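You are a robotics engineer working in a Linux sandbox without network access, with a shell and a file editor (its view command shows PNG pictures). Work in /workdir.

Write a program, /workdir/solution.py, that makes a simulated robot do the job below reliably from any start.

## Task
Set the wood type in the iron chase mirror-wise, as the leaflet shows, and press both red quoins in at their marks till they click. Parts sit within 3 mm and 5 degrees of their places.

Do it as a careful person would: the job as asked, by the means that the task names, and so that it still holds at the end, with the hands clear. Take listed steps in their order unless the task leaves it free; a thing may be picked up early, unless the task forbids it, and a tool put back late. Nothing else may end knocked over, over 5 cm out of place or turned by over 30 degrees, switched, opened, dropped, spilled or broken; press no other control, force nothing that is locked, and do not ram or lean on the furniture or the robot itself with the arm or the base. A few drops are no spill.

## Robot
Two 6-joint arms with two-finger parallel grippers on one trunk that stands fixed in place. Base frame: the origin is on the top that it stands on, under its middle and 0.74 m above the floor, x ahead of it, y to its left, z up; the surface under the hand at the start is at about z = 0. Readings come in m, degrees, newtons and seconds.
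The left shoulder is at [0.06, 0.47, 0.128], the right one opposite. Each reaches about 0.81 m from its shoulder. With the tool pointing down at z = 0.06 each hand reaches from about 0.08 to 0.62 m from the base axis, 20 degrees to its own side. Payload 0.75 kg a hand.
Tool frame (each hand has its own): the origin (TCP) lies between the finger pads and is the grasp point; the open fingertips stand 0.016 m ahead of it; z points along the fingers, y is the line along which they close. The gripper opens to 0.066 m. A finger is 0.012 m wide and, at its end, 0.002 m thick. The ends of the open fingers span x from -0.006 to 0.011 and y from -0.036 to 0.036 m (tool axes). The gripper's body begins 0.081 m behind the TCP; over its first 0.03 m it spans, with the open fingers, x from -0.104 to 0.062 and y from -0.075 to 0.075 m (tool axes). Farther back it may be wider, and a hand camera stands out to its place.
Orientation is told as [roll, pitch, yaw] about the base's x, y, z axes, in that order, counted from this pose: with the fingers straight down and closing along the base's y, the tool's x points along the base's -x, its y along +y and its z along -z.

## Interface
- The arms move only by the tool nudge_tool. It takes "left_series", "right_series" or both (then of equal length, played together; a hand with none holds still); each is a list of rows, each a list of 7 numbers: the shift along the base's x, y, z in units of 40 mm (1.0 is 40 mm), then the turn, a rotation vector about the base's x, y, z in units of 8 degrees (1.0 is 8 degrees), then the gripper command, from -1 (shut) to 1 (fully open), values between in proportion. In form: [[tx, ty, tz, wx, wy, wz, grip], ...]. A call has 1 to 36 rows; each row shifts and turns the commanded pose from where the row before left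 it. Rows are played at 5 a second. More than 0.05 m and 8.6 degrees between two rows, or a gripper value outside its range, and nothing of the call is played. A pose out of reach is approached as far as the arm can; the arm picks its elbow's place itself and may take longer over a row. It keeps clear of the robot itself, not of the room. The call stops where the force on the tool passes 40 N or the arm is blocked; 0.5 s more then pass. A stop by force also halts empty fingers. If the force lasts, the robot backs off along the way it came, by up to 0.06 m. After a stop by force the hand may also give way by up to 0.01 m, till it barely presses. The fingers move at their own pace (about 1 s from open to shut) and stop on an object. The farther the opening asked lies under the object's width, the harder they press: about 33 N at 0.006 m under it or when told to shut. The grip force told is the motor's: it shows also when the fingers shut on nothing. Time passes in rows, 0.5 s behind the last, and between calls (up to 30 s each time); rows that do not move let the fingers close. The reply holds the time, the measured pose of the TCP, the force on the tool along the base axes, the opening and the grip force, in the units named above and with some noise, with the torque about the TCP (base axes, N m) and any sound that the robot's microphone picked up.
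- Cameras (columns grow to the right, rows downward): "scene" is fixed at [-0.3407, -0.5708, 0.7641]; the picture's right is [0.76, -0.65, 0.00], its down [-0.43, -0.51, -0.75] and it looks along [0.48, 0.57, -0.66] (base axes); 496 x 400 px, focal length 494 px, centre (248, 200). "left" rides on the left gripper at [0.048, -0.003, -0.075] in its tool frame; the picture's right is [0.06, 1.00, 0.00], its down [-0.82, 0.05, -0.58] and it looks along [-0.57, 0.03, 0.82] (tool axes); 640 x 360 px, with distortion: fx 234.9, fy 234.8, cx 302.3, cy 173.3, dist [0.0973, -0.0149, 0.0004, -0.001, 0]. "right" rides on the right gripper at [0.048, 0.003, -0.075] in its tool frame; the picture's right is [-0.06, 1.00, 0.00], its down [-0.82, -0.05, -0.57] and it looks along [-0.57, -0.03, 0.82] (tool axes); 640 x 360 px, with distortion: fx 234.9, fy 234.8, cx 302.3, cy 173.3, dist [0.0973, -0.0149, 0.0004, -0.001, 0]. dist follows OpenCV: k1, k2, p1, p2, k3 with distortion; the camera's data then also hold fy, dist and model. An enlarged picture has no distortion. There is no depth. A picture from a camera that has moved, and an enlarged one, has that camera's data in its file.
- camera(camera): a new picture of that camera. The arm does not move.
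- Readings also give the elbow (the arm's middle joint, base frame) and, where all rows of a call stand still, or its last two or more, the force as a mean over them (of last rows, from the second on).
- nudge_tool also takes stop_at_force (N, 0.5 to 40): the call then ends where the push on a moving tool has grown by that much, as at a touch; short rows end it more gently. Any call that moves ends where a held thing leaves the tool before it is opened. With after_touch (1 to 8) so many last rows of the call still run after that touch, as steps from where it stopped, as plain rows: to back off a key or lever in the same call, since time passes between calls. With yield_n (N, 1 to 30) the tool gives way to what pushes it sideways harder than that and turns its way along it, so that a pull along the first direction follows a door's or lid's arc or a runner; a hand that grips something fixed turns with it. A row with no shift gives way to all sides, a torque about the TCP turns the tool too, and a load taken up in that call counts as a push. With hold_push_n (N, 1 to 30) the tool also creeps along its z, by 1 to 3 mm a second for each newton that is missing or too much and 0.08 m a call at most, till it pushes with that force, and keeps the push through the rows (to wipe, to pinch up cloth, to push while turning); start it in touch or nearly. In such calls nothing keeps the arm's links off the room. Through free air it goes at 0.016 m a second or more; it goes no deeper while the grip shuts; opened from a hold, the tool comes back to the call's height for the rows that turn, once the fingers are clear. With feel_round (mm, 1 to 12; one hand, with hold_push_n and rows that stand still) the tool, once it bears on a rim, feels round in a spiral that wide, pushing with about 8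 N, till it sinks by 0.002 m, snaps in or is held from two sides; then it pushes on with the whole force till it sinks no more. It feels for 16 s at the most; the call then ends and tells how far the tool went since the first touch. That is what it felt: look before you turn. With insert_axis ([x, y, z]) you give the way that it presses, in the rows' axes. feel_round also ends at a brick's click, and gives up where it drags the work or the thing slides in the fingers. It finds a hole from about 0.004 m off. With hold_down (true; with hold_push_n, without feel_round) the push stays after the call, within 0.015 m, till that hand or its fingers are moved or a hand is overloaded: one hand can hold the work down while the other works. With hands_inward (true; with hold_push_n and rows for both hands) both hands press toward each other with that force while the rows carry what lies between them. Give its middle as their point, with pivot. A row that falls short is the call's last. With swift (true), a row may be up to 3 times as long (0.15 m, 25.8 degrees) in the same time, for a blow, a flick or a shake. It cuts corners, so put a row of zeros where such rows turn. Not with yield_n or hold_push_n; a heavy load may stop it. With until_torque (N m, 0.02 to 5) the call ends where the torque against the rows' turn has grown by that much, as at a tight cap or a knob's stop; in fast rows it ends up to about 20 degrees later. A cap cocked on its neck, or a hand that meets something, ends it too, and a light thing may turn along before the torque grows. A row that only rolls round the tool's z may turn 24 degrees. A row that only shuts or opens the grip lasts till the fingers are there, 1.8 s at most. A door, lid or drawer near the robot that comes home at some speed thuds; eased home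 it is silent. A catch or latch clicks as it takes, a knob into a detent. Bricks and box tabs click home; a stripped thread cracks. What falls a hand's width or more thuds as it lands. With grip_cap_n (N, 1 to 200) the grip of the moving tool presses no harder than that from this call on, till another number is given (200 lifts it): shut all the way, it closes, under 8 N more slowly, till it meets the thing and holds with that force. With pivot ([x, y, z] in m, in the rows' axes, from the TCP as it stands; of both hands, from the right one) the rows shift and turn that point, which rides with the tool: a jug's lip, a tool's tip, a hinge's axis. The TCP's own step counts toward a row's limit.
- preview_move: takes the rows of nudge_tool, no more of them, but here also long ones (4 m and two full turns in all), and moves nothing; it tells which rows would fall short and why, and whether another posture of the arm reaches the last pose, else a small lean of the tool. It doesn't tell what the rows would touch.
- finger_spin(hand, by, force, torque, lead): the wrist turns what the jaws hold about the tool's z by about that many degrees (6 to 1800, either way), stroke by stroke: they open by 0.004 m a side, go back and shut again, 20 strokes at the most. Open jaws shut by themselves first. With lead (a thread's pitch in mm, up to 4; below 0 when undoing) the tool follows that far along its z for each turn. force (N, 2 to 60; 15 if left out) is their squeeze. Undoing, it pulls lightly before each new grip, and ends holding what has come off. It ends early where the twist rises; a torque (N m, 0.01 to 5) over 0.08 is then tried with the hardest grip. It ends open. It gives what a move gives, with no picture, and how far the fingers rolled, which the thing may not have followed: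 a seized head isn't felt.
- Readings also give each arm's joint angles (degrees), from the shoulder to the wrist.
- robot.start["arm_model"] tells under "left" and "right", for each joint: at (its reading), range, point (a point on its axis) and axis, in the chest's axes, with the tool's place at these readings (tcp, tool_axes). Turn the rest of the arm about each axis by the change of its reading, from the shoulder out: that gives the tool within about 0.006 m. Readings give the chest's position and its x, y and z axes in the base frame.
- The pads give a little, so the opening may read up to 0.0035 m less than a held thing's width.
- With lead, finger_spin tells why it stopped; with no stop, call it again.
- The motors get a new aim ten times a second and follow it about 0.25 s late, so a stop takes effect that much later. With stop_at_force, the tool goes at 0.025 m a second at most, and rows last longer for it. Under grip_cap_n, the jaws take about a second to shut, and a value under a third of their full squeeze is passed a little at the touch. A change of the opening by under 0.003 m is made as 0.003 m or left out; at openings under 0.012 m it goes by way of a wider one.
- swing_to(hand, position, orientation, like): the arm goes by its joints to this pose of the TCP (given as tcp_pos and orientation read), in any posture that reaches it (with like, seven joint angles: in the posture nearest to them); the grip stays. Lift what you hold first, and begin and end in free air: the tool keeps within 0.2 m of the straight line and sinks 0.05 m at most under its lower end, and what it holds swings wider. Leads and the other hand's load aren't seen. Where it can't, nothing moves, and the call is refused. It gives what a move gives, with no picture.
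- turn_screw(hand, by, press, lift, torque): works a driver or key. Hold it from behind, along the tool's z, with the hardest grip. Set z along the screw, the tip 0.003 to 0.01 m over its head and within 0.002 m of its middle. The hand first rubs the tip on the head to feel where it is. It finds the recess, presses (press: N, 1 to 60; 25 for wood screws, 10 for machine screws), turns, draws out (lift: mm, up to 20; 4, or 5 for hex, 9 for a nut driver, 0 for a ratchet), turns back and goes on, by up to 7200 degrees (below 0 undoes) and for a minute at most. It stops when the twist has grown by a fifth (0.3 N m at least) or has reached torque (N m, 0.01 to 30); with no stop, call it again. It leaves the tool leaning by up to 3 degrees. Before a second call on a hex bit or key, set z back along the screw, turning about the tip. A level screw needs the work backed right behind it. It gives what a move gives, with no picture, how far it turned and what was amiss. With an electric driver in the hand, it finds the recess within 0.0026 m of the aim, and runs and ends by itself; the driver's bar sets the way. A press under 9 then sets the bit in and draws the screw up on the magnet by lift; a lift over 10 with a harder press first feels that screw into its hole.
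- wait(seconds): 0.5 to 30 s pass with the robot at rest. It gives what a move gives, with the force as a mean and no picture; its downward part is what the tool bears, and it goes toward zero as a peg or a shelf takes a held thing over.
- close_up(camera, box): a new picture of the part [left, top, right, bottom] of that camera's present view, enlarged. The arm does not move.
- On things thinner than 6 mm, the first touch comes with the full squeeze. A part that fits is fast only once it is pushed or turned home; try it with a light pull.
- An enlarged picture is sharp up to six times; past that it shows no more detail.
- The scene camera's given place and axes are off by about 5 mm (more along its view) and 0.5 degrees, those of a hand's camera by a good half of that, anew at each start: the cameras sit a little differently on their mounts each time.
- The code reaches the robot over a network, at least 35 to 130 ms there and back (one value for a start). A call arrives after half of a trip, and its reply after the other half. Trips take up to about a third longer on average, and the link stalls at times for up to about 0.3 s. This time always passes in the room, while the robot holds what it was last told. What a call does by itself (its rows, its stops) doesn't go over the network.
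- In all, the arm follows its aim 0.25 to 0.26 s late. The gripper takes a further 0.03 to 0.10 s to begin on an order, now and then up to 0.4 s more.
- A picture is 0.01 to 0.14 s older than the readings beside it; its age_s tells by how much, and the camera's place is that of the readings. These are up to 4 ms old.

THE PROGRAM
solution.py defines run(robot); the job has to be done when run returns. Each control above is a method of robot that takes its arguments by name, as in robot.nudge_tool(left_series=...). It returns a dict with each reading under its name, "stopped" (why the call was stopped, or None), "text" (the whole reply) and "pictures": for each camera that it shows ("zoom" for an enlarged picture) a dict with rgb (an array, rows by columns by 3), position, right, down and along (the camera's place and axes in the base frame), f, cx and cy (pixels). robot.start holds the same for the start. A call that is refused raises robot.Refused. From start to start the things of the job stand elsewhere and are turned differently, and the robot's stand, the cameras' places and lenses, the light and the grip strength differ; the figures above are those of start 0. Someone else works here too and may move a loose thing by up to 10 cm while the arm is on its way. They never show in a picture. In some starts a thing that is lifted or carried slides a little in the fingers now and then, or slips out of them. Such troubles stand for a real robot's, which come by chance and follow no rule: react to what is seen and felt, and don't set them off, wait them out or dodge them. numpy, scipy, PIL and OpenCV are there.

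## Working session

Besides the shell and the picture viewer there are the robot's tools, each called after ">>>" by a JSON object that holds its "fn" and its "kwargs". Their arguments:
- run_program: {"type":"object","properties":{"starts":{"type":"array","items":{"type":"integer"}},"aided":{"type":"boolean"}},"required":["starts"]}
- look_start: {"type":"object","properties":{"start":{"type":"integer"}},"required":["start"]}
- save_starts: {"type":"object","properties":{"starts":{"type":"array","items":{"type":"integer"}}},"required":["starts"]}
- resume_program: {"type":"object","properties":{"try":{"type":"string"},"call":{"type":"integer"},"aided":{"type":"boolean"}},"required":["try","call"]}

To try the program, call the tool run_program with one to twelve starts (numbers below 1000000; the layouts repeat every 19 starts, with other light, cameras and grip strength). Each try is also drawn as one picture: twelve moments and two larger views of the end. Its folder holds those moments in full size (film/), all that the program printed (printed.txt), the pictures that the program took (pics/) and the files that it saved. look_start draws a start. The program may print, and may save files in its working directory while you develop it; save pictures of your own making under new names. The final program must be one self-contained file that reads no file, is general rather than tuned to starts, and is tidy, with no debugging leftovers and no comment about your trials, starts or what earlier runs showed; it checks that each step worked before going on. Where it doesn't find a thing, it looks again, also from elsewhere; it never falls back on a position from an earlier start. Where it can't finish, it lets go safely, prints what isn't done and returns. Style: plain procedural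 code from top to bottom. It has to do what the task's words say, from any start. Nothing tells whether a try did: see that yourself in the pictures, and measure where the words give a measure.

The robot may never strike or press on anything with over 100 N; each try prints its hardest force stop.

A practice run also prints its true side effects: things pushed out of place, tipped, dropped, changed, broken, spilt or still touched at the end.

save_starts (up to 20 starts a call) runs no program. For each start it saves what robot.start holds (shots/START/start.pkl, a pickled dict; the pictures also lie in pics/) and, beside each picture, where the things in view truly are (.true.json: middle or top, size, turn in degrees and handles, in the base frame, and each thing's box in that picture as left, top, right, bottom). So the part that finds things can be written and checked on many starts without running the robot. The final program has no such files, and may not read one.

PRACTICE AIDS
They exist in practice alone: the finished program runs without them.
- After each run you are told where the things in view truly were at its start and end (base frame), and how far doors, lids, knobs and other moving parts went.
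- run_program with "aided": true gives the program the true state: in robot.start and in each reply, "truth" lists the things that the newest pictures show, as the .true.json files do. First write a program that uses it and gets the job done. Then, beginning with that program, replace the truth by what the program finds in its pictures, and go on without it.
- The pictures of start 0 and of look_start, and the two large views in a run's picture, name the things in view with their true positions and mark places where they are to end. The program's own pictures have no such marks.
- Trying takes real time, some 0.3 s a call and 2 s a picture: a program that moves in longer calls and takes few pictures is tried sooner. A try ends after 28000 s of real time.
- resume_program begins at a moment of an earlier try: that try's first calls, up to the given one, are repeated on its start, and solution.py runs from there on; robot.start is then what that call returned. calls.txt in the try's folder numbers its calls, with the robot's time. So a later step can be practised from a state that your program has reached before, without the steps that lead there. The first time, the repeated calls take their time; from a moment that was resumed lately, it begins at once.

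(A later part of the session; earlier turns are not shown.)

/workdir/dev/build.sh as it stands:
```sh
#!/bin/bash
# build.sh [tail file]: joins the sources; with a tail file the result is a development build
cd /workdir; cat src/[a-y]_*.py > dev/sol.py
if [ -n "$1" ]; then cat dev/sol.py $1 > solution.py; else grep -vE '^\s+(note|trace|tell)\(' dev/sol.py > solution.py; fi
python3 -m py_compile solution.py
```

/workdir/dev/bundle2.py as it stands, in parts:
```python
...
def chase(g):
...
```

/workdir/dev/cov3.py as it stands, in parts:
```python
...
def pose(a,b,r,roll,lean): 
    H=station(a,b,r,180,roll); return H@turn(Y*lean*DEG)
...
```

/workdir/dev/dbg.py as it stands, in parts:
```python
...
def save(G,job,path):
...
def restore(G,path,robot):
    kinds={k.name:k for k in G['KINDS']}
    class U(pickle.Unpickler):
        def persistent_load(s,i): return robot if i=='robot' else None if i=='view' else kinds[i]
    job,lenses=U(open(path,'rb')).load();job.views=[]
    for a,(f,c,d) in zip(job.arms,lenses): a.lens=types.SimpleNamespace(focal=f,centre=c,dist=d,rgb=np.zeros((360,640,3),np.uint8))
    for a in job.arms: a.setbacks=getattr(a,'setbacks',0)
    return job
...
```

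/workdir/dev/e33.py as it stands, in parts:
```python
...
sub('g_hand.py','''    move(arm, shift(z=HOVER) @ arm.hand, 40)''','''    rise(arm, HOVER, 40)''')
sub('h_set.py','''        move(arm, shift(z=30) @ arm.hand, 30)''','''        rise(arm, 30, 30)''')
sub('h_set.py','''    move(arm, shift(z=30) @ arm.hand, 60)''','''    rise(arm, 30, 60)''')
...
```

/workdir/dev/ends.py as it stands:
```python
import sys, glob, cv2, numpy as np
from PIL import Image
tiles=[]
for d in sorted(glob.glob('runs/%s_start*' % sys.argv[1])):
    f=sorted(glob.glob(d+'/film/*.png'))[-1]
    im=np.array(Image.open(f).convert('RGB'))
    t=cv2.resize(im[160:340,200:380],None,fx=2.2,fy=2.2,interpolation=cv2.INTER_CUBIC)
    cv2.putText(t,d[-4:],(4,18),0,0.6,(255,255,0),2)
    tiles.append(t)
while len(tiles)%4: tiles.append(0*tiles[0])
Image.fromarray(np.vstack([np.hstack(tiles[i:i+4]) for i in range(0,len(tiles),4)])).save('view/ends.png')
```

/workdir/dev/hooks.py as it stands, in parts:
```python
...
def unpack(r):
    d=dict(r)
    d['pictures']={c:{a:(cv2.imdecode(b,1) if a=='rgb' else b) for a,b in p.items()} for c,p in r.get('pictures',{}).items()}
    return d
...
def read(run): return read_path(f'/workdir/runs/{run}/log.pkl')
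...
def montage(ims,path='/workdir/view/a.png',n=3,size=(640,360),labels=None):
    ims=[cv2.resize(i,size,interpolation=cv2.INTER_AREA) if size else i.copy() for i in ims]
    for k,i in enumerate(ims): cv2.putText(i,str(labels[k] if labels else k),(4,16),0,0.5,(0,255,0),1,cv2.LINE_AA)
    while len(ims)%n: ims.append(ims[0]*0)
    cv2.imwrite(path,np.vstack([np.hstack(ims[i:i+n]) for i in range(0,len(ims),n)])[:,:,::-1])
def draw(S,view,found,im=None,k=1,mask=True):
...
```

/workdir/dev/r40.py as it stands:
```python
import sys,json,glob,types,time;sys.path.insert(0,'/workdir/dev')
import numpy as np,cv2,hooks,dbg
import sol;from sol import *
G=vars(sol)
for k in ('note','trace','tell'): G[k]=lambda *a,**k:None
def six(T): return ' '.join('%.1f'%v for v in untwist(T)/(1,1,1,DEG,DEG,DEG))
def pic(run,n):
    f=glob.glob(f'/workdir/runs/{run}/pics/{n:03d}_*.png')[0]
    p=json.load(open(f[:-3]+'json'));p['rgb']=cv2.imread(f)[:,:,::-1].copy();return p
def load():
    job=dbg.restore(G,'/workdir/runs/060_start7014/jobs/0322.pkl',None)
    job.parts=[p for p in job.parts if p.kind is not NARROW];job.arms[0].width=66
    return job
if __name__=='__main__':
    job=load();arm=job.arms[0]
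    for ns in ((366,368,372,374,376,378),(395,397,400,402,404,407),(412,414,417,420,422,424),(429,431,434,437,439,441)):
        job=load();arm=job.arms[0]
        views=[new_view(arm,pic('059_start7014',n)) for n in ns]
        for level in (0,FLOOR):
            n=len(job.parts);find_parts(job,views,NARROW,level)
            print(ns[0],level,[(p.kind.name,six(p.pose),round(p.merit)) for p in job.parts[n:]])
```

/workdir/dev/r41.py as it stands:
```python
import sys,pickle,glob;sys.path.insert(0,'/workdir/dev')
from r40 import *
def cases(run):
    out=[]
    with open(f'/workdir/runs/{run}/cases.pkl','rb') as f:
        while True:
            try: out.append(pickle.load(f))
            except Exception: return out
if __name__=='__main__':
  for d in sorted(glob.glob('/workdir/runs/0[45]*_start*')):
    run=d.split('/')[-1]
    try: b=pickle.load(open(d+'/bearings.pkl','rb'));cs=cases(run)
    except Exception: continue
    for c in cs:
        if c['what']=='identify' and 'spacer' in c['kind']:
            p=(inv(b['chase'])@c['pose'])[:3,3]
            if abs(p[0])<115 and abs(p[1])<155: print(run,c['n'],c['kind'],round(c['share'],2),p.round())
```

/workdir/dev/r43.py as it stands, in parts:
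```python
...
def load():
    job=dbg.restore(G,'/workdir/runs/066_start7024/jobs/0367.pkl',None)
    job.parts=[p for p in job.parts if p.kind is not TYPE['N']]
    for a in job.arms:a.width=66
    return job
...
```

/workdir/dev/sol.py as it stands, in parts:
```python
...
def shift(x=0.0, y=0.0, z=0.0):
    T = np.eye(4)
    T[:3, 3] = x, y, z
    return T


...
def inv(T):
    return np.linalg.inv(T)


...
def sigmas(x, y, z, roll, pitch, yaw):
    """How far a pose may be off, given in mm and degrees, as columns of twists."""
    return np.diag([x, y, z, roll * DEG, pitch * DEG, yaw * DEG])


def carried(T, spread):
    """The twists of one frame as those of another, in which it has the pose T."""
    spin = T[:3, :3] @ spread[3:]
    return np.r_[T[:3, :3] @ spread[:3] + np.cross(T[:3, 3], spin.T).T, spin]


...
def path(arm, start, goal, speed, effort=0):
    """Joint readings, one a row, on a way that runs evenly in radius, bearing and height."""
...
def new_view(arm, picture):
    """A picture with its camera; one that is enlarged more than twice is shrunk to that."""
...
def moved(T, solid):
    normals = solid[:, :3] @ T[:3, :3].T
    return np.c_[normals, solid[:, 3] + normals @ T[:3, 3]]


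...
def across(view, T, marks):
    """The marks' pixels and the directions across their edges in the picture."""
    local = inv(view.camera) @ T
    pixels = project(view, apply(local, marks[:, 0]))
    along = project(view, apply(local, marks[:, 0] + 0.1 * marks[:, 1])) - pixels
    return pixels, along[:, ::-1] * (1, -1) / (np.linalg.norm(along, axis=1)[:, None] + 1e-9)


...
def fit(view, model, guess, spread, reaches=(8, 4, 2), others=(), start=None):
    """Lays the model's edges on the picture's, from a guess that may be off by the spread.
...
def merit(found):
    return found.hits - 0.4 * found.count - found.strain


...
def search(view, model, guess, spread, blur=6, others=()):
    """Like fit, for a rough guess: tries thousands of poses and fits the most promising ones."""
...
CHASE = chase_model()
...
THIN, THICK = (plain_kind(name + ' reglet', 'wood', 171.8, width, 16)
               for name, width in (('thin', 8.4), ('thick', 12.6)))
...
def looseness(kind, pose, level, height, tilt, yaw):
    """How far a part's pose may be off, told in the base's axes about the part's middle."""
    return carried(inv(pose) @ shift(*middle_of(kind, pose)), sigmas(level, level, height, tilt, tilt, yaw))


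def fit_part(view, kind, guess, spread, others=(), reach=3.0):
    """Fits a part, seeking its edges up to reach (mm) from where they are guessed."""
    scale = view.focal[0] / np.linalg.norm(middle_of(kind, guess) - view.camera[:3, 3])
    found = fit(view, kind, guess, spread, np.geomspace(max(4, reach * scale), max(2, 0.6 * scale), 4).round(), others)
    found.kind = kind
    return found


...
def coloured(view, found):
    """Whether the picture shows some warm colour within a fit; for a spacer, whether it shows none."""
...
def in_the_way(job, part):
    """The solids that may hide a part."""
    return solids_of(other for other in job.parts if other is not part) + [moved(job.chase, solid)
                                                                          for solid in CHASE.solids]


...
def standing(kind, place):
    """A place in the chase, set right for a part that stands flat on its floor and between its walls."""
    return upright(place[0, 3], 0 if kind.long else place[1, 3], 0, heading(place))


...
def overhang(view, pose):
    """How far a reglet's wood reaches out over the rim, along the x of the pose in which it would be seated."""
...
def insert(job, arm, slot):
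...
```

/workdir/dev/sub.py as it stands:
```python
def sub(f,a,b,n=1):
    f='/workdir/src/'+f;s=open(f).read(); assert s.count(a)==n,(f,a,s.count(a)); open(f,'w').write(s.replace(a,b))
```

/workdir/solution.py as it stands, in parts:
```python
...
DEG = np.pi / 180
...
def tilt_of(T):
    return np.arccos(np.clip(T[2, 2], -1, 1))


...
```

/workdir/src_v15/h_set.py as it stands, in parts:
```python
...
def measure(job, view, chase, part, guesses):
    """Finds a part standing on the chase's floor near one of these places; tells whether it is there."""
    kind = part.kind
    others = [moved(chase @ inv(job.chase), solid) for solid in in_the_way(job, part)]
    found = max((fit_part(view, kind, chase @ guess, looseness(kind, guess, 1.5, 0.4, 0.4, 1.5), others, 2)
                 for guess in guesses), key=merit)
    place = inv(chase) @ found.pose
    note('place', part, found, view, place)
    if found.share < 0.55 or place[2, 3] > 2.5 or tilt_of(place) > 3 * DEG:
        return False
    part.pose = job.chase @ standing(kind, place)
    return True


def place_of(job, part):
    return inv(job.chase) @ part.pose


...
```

```bash
cd /workdir; python3 dev/ends.py 067; python3 - <<'E'
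from PIL import Image
im=Image.open('/workdir/view/ends.png');im.resize((im.width*3//4,im.height*3//4)).save('/workdir/view/ends.png')
E
ls runs/067_start7041/pics/*.png | xargs -n1 basename | awk -F_ '$1>300 && $1<480' | tr '\n' ' '; ls runs/067_start7041/pics/*.png | tail -2
```

```text
301_zoom.png 304_zoom.png 305_right.png 315_right.png 316_zoom.png 320_left.png 321_zoom.png 323_zoom.png 327_zoom.png 329_left.png 330_zoom.png 343_right.png 344_zoom.png 346_zoom.png 350_zoom.png 352_zoom.png 353_right.png 363_right.png 364_zoom.png 366_right.png 367_zoom.png 369_zoom.png 373_zoom.png 375_zoom.png 376_right.png 386_right.png 387_zoom.png 391_left.png 392_zoom.png 394_left.png 398_left.png 401_left.png 402_left.png 415_zoom.png 418_right.png 427_zoom.png 429_right.png 439_zoom.png 441_right.png 450_zoom.png 453_right.png 462_zoom.png 479_left.png runs/067_start7041/pics/906_zoom.png
runs/067_start7041/pics/908_zoom.png
```

View /workdir/view/ends.png

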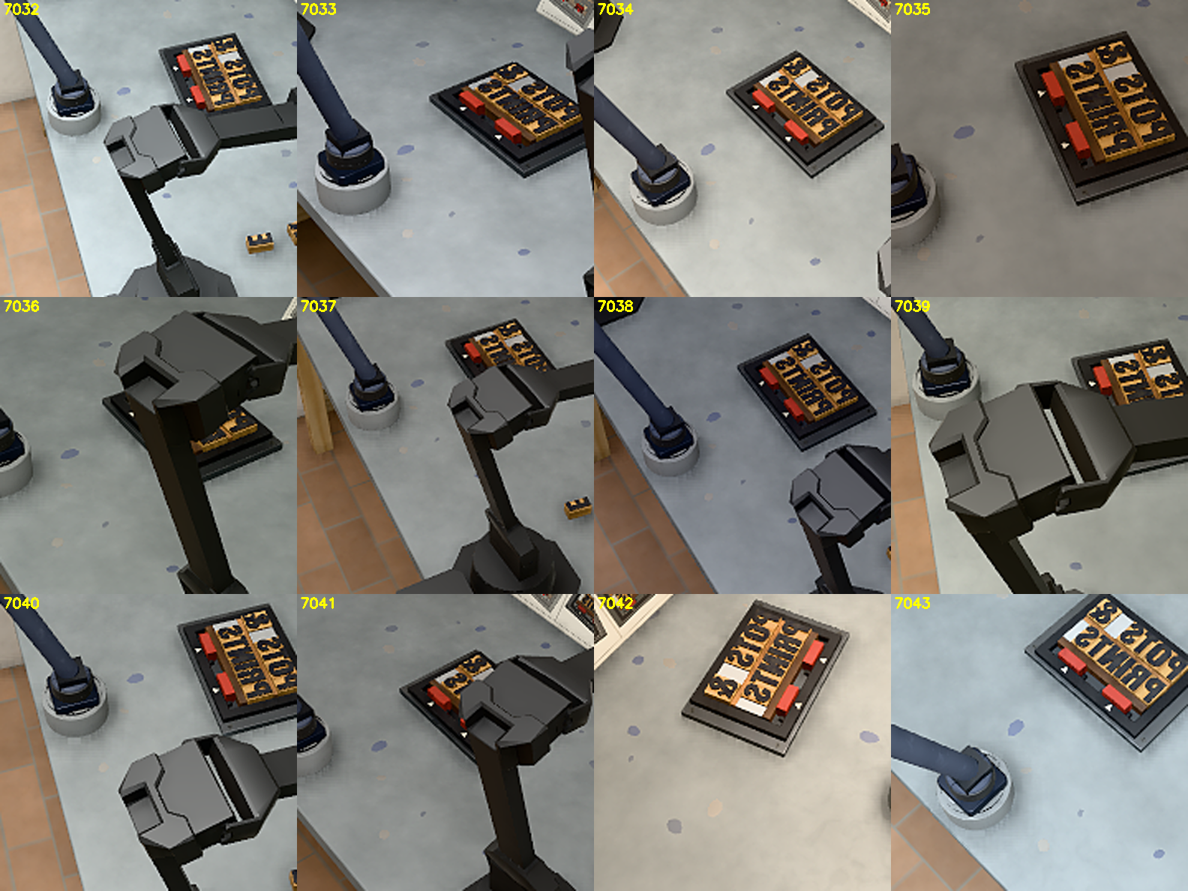

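```bash
cd /workdir; python3 - <<'E'
import glob
from PIL import Image,ImageDraw
fs=[sorted(glob.glob(f'runs/067_start{s}/pics/*_zoom.png'),key=lambda f:int(f.split('/')[-1].split('_')[0]))[-1] for s in (7036,7037,7039,7041)]
fs+=[f'runs/067_start7041/pics/{n}_zoom.png' for n in (415,427,439,462)]
o=Image.new('RGB',(4*480,540))
for k,f in enumerate(fs):
    im=Image.open(f).convert('RGB').resize((480,270));ImageDraw.Draw(im).text((4,4),f[14:],fill='yellow');o.paste(im,(k%4*480,k//4*270))
o.save('view/b.png')
E
```

```text
(no output)
```

View /workdir/view/b.png

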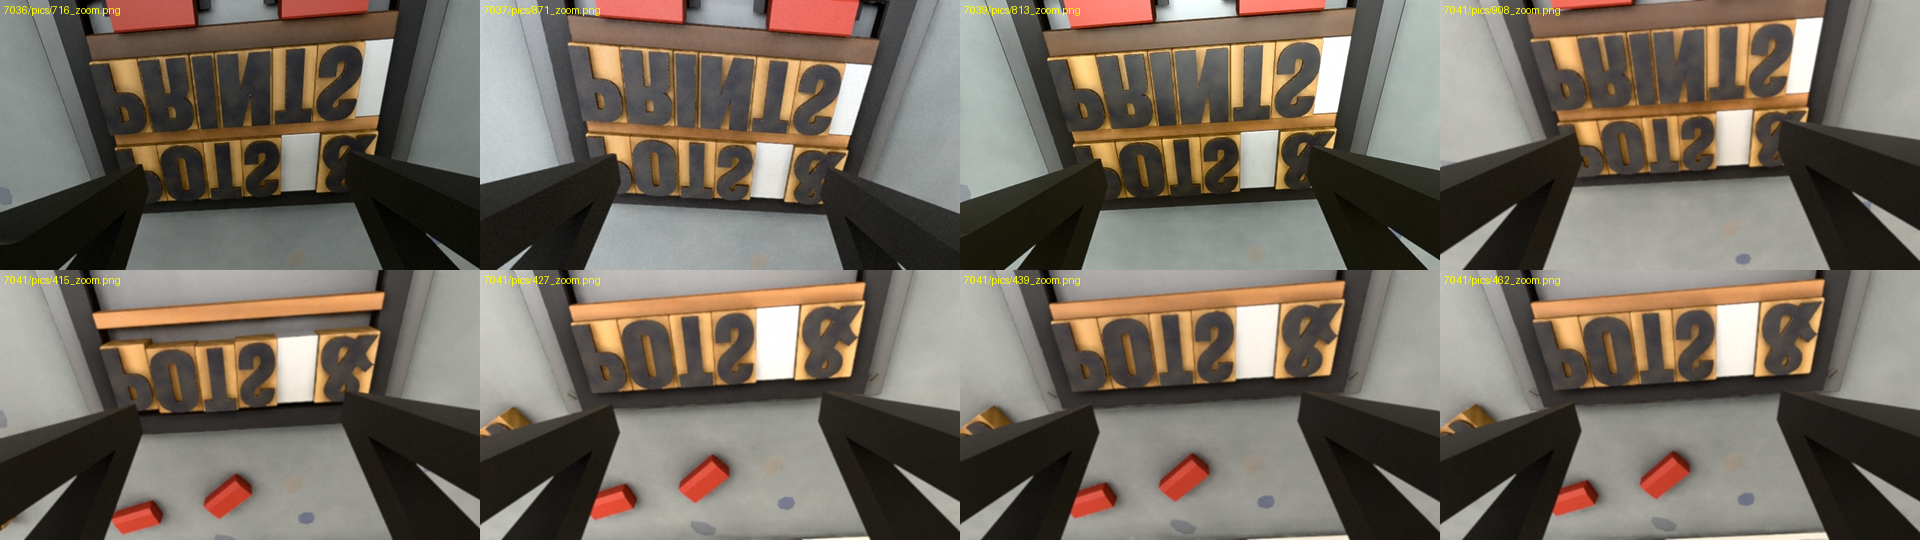

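```bash
cd /workdir; cat > dev/r45.py <<'E'
import sys;sys.path.insert(0,'/workdir/dev')
from r40 import *
run='067_start7041'
for n in (418,429,441,453): print(n,np.round(np.array(pic(run,n)['position'])*1000))
job=dbg.restore(G,'/workdir/runs/066_start7024/jobs/0298.pkl',None)
old=job.chase
for a in job.arms:a.width=66
arm=job.arms[1]
setp=[(s,inv(old)@s.part.pose) for s in job.stages[0].slots]
ims=[]
for n in (427,439,450,462):
    view=new_view(arm,pic(run,n))
    best=None
    for dx in (-10,0,10):
      for dy in (-10,0,10):
        g=shift(dx,dy-100-old[1,3])@old
        f=search(view,CHASE,g,carried(inv(g)@view.hand,sigmas(8,8,8,3,3,3)),6,[moved(g@p,s.kind.box) for s,p in setp])
        f=fit(view,CHASE,f.pose,carried(inv(g)@view.hand,sigmas(3,3,3,1,1,1)),(12,6,3,2),[moved(f.pose@p,s.kind.box) for s,p in setp])
        if best is None or merit(f)>merit(best): best=f
    job.chase=chase=best.pose;job.parts=[s.part for s,_ in setp]
    for s,p in setp: s.part.pose=chase@p
    print(n,'chase',round(best.share,2),six(chase))
    s=setp[-1][0];part=s.part
    for x in (0,-3,-6,-9):
        g=shift(x)@setp[-1][1]
        f=fit_part(view,THIN,chase@g,looseness(THIN,g,1.5,0.4,0.4,1.5),in_the_way(job,part),2)
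        print('   ',x,round(f.share,2),round(merit(f)),six(inv(chase)@f.pose),'home',s.home[0,3].round(1),'overhang',overhang(view,chase@standing(THIN,inv(chase)@f.pose)))
    ims.append(hooks.draw(sol,view,best,k=640/view.rgb.shape[1],mask=False))
hooks.montage(ims[:2],n=2,size=(640,360))
E
timeout 500 python3 dev/r45.py
```

```text
418 [ 228. -140.  142.]
429 [ 238. -140.  142.]
441 [ 237. -139.  142.]
453 [ 237. -141.  141.]
427 chase 0.62 275.8 -113.9 17.9 -1.0 -0.4 2.6
    0 0.52 43 14.3 0.1 0.1 0.1 0.4 -90.1 home 15.0 overhang 0
    -3 0.51 36 14.2 0.2 -0.1 -0.2 0.3 -90.0 home 15.0 overhang 0
    -6 0.05 -127 9.8 0.2 0.0 0.0 -0.0 -90.3 home 15.0 overhang 0
    -9 0.36 -12 5.8 0.1 -0.2 0.0 0.0 -90.4 home 15.0 overhang 0
439 chase 0.63 275.9 -114.0 17.8 -1.0 -0.4 2.6
    0 0.52 40 14.3 0.2 -0.0 -0.0 0.4 -90.0 home 15.0 overhang 0
    -3 0.51 35 14.3 0.2 -0.1 -0.1 0.4 -90.0 home 15.0 overhang 0
    -6 0.05 -125 9.3 0.2 0.1 0.0 -0.0 -90.7 home 15.0 overhang 0
    -9 0.38 -5 5.9 0.1 -0.2 0.0 0.0 -90.4 home 15.0 overhang 0
450 chase 0.66 275.6 -114.2 17.9 -0.9 -0.5 2.6
    0 0.5 36 14.2 0.4 -0.0 -0.4 0.1 -90.0 home 15.0 overhang 0
    -3 0.52 39 14.2 0.4 0.1 -0.4 -0.1 -90.1 home 15.0 overhang 0
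    -6 0.05 -115 9.4 0.3 0.0 0.0 0.0 -90.8 home 15.0 overhang 0
    -9 0.65 64 5.7 0.2 -0.2 0.0 0.0 -89.9 home 15.0 overhang 0
462 chase 0.65 275.6 -114.3 17.9 -0.9 -0.6 2.6
    0 0.49 32 14.3 0.3 -0.0 -0.3 0.3 -90.0 home 15.0 overhang 0
    -3 0.5 34 14.2 0.4 0.0 -0.4 0.1 -90.0 home 15.0 overhang 0
    -6 0.05 -120 10.2 0.3 0.1 0.0 -0.0 -90.3 home 15.0 overhang 0
    -9 0.62 60 5.7 0.1 -0.2 0.0 0.0 -90.0 home 15.0 overhang 0
```

```bash
cd /workdir; cat runs/05[0-9]_start*/dbg.txt runs/06[0-6]_start*/dbg.txt runs/04[5-9]_start*/dbg.txt 2>/dev/null | grep -E "place (thin|thick) reglet" | awk '{k=$3; h=(k=="thin")?15:-38; at=($12>h-2.5)?"home":"short"; print k, at, $6}' | sort | awk '{key=$1" "$2; a[key]=a[key]" "$3; n[key]++} END{for(k in a){split(a[k],v," "); print k, n[k], "min",v[1],v[2],v[3],v[4],v[5],"median",v[int(n[k]/2)]}}'
cat >> dev/r45.py <<'E'
ims=[]
for x in (0,-9):
    g=shift(x)@setp[-1][1]
    f=fit_part(view,THIN,chase@g,looseness(THIN,g,1.5,0.4,0.4,1.5),in_the_way(job,part),2)
    im=cv2.resize(view.rgb,None,fx=2,fy=2,interpolation=cv2.INTER_CUBIC)
    px=across(view,f.pose,f.marks)[0]
    for (u,v),h in zip(px,f.hit): cv2.circle(im,(int(2*u+1),int(2*v+1)),1,(0,255,0) if h>0.5 else (255,0,255),-1)
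    print(x,coloured(view,f),len(px),view.rgb.shape)
    ims.append(im[:240])
cv2.imwrite('/workdir/view/b.png',np.vstack(ims)[:,:,::-1])
E
timeout 500 python3 dev/r45.py | tail -2
```

```text
thick home 72 min 0.64 0.64 0.65 0.65 0.65 median 0.85
thick short 78 min 0.58 0.65 0.66 0.67 0.68 median 0.77
thin short 81 min 0.63 0.63 0.68 0.68 0.76 median 0.87
thin home 89 min 0.63 0.65 0.65 0.65 0.66 median 0.73
0 True 360 (358, 640, 3)
-9 False 271 (358, 640, 3)
```

View /workdir/view/b.png

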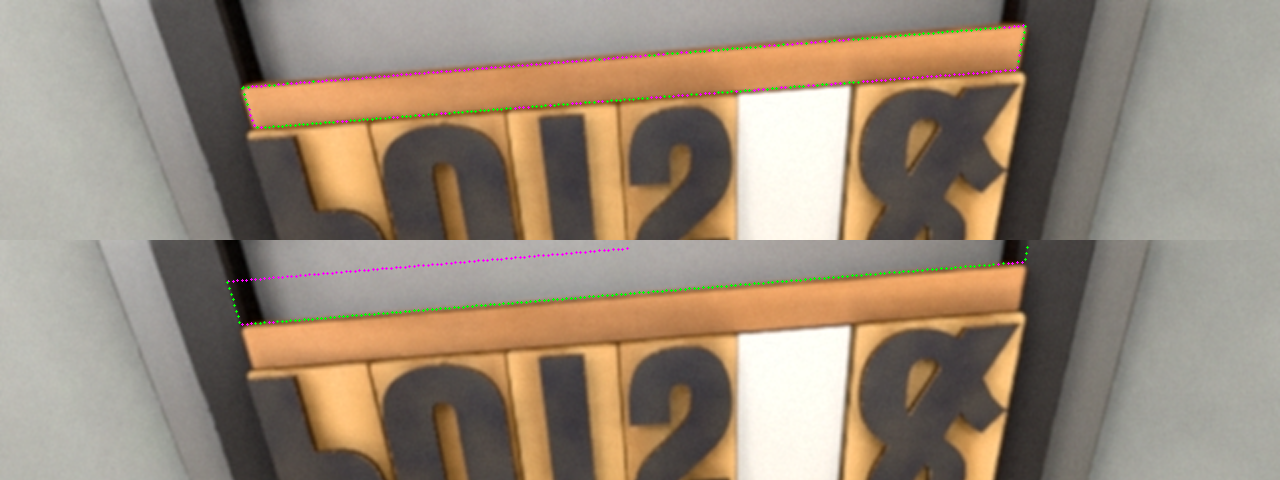

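```bash
cd /workdir; python3 - <<'E'
import sys; sys.path.insert(0,'dev')
from sub import sub
sub('h_set.py', '''    """Finds a part standing on the chase's floor near one of these places; tells whether it is there."""
''', '''    """Finds a part standing on the chase's floor near one of these places; tells whether it is there.

    The thin reglet shows few edges where it touches the type, so its colour counts as well.
    """
''')
sub('h_set.py', '''    found = max((fit_part(view, kind, chase @ guess, looseness(kind, guess, 1.5, 0.4, 0.4, 1.5), others, 2)
                 for guess in guesses), key=merit)
''', '''    fits = [fit_part(view, kind, chase @ guess, looseness(kind, guess, 1.5, 0.4, 0.4, 1.5), others, 2)
            for guess in guesses]
    wooden = [found for found in fits if kind is THIN and found.share > 0.45 and coloured(view, found)]
    found = max(wooden or fits, key=merit)
''')
sub('h_set.py', "    if found.share < 0.55 or place[2, 3] > 2.5 or tilt_of(place) > 3 * DEG:", "    if not (wooden or found.share > 0.55) or place[2, 3] > 2.5 or tilt_of(place) > 3 * DEG:")
E
dev/build.sh; diff final_v4.py solution.py
cat >> dev/r45.py <<'E'
for n in (427,439,450,462):
    view=new_view(arm,pic(run,n));part.pose=chase@setp[-1][1]
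    print('measure',n,measure(job,view,chase,part,[shift(x)@setp[-1][1] for x in np.arange(0,-18,-3)]),six(place_of(job,part)))
E
timeout 300 python3 dev/r45.py | grep measure
cat > dev/r46.py <<'E'
import sys;sys.path.insert(0,'/workdir/dev')
from r41 import *
job=load()
run=sys.argv[1]
try: L=hooks.read(run);cs=cases(run)
except Exception: sys.exit()
for c in cs:
    if c['what']=='place' and c['kind']=='thin reglet':
        a=next(a for a in job.arms if a.name==c['arm']);a.mount=c['mount'];a.width=c['width']
        view=new_view(a,list(hooks.unpack(L[c['n']][2])['pictures'].values())[0]);view.camera,view.hand=c['camera'],c['hand']
        fits=[fit_part(view,THIN,shift(x)@c['pose'],looseness(THIN,c['pose'],1.5,.4,.4,1.5),c['others'],2) for x in range(-12,16,3)]
        wooden=[f for f in fits if f.share>0.45 and coloured(view,f)]
        old,new=max(fits,key=merit),max(wooden or fits,key=merit)
        dx=lambda f:(f.pose-c['pose'])[0,3]
        rivals=[round(f.share,2) for f in wooden if abs(dx(f))>3]
        print('same' if old is new else 'DIFF %s %d %.1f %.1f'%(run,c['n'],dx(old),dx(new)),'wooden' if wooden else 'none',rivals)
E
ls runs | grep -E "^(057|062|054)_" | timeout 270 xargs -P 6 -n1 python3 dev/r46.py | sort | uniq -c
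```

```text
1639c1639,1642
<     """Finds a part standing on the chase's floor near one of these places; tells whether it is there."""
---
>     """Finds a part standing on the chase's floor near one of these places; tells whether it is there.
> 
>     The thin reglet shows few edges where it touches the type, so its colour counts as well.
>     """
1642,1643c1645,1648
<     found = max((fit_part(view, kind, chase @ guess, looseness(kind, guess, 1.5, 0.4, 0.4, 1.5), others, 2)
<                  for guess in guesses), key=merit)
---
>     fits = [fit_part(view, kind, chase @ guess, looseness(kind, guess, 1.5, 0.4, 0.4, 1.5), others, 2)
>             for guess in guesses]
>     wooden = [found for found in fits if kind is THIN and found.share > 0.45 and coloured(view, found)]
>     found = max(wooden or fits, key=merit)
1645c1650
<     if found.share < 0.55 or place[2, 3] > 2.5 or tilt_of(place) > 3 * DEG:
---
>     if not (wooden or found.share > 0.55) or place[2, 3] > 2.5 or tilt_of(place) > 3 * DEG:
measure 427 True 14.8 -0.0 -0.0 0.0 0.0 -90.0
measure 439 True 14.6 -0.0 -0.0 0.0 0.0 -90.0
measure 450 True 14.2 -0.0 -0.0 0.0 0.0 -90.1
measure 462 True 14.2 0.0 0.0 -0.0 0.0 -90.0
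      1 same none []
     21 same wooden []
      1 same wooden [np.float64(0.46), np.float64(0.46)]
      1 same wooden [np.float64(0.46)]
      1 same wooden [np.float64(0.47), np.float64(0.47), np.float64(0.48), np.float64(0.76)]
      1 same wooden [np.float64(0.47), np.float64(0.48)]
      1 same wooden [np.float64(0.47), np.float64(0.62), np.float64(0.62)]
      3 same wooden [np.float64(0.48)]
      1 same wooden [np.float64(0.5)]
      1 same wooden [np.float64(0.52), np.float64(0.47)]
      1 same wooden [np.float64(0.52), np.float64(0.63)]
      1 same wooden [np.float64(0.53), np.float64(0.47)]
      1 same wooden [np.float64(0.53), np.float64(0.54), np.float64(0.53), np.float64(0.53)]
      1 same wooden [np.float64(0.54), np.float64(0.52), np.float64(0.46)]
      1 same wooden [np.float64(0.54), np.float64(0.55), np.float64(0.59)]
      1 same wooden [np.float64(0.54)]
      1 same wooden [np.float64(0.56)]
      1 same wooden [np.float64(0.57), np.float64(0.6), np.float64(0.57)]
      1 same wooden [np.float64(0.58), np.float64(0.68)]
      1 same wooden [np.float64(0.58), np.float64(0.7)]
      1 same wooden [np.float64(0.59)]
      1 same wooden [np.float64(0.6), np.float64(0.47)]
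      2 same wooden [np.float64(0.6), np.float64(0.54)]
      1 same wooden [np.float64(0.6), np.float64(0.69)]
      1 same wooden [np.float64(0.6), np.float64(0.76)]
      1 same wooden [np.float64(0.6), np.float64(0.8)]
      1 same wooden [np.float64(0.61), np.float64(0.6)]
      1 same wooden [np.float64(0.61)]
      1 same wooden [np.float64(0.62), np.float64(0.75)]
      1 same wooden [np.float64(0.63)]
      1 same wooden [np.float64(0.64), np.float64(0.63)]
      1 same wooden [np.float64(0.65)]
      1 same wooden [np.float64(0.66), np.float64(0.61)]
      1 same wooden [np.float64(0.67), np.float64(0.66)]
      1 same wooden [np.float64(0.71), np.float64(0.64)]
      1 same wooden [np.float64(0.72), np.float64(0.71), np.float64(0.58), np.float64(0.68)]
      1 same wooden [np.float64(0.72), np.float64(0.79)]
      1 same wooden [np.float64(0.73)]
      1 same wooden [np.float64(0.8)]
      1 same wooden [np.float64(0.82)]
      1 same wooden [np.float64(0.83), np.float64(0.65)]
      1 same wooden [np.float64(0.83)]
      2 same wooden [np.float64(0.84)]
      1 same wooden [np.float64(0.86)]
      1 same wooden [np.float64(0.88)]
      1 same wooden [np.float64(0.92)]
```

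```bash
cd /workdir; sed -i "s/^        print('same'.*/        if not wooden or old is not new: print(run,c['n'],'logged share',round(c['share'],2),[(round(dx(f)),round(float(f.share),2),bool(coloured(view,f))) for f in fits])/" dev/r46.py; ls runs | grep -E "^(057|062|054)_" | timeout 400 xargs -P 6 -n1 python3 dev/r46.py; dev/build.sh; awk 'length>120' solution.py | wc -l; grep -cE "note\(|trace\(|tell\(|job_chase|dbg|hooks|open\(|pickle|truth" solution.py; cp solution.py final_v5.py; cp -r src src_v16
```

```text
057_start6059 313 logged share 0.73 [(-12, 0.0, False), (-9, 0.0, False), (-6, 0.0, False), (-3, 0.0, False), (1, 0.01, False), (4, 0.03, False), (5, 0.05, True), (9, 0.01, True), (12, 0.04, True), (16, 0.04, True)]
0
0
```

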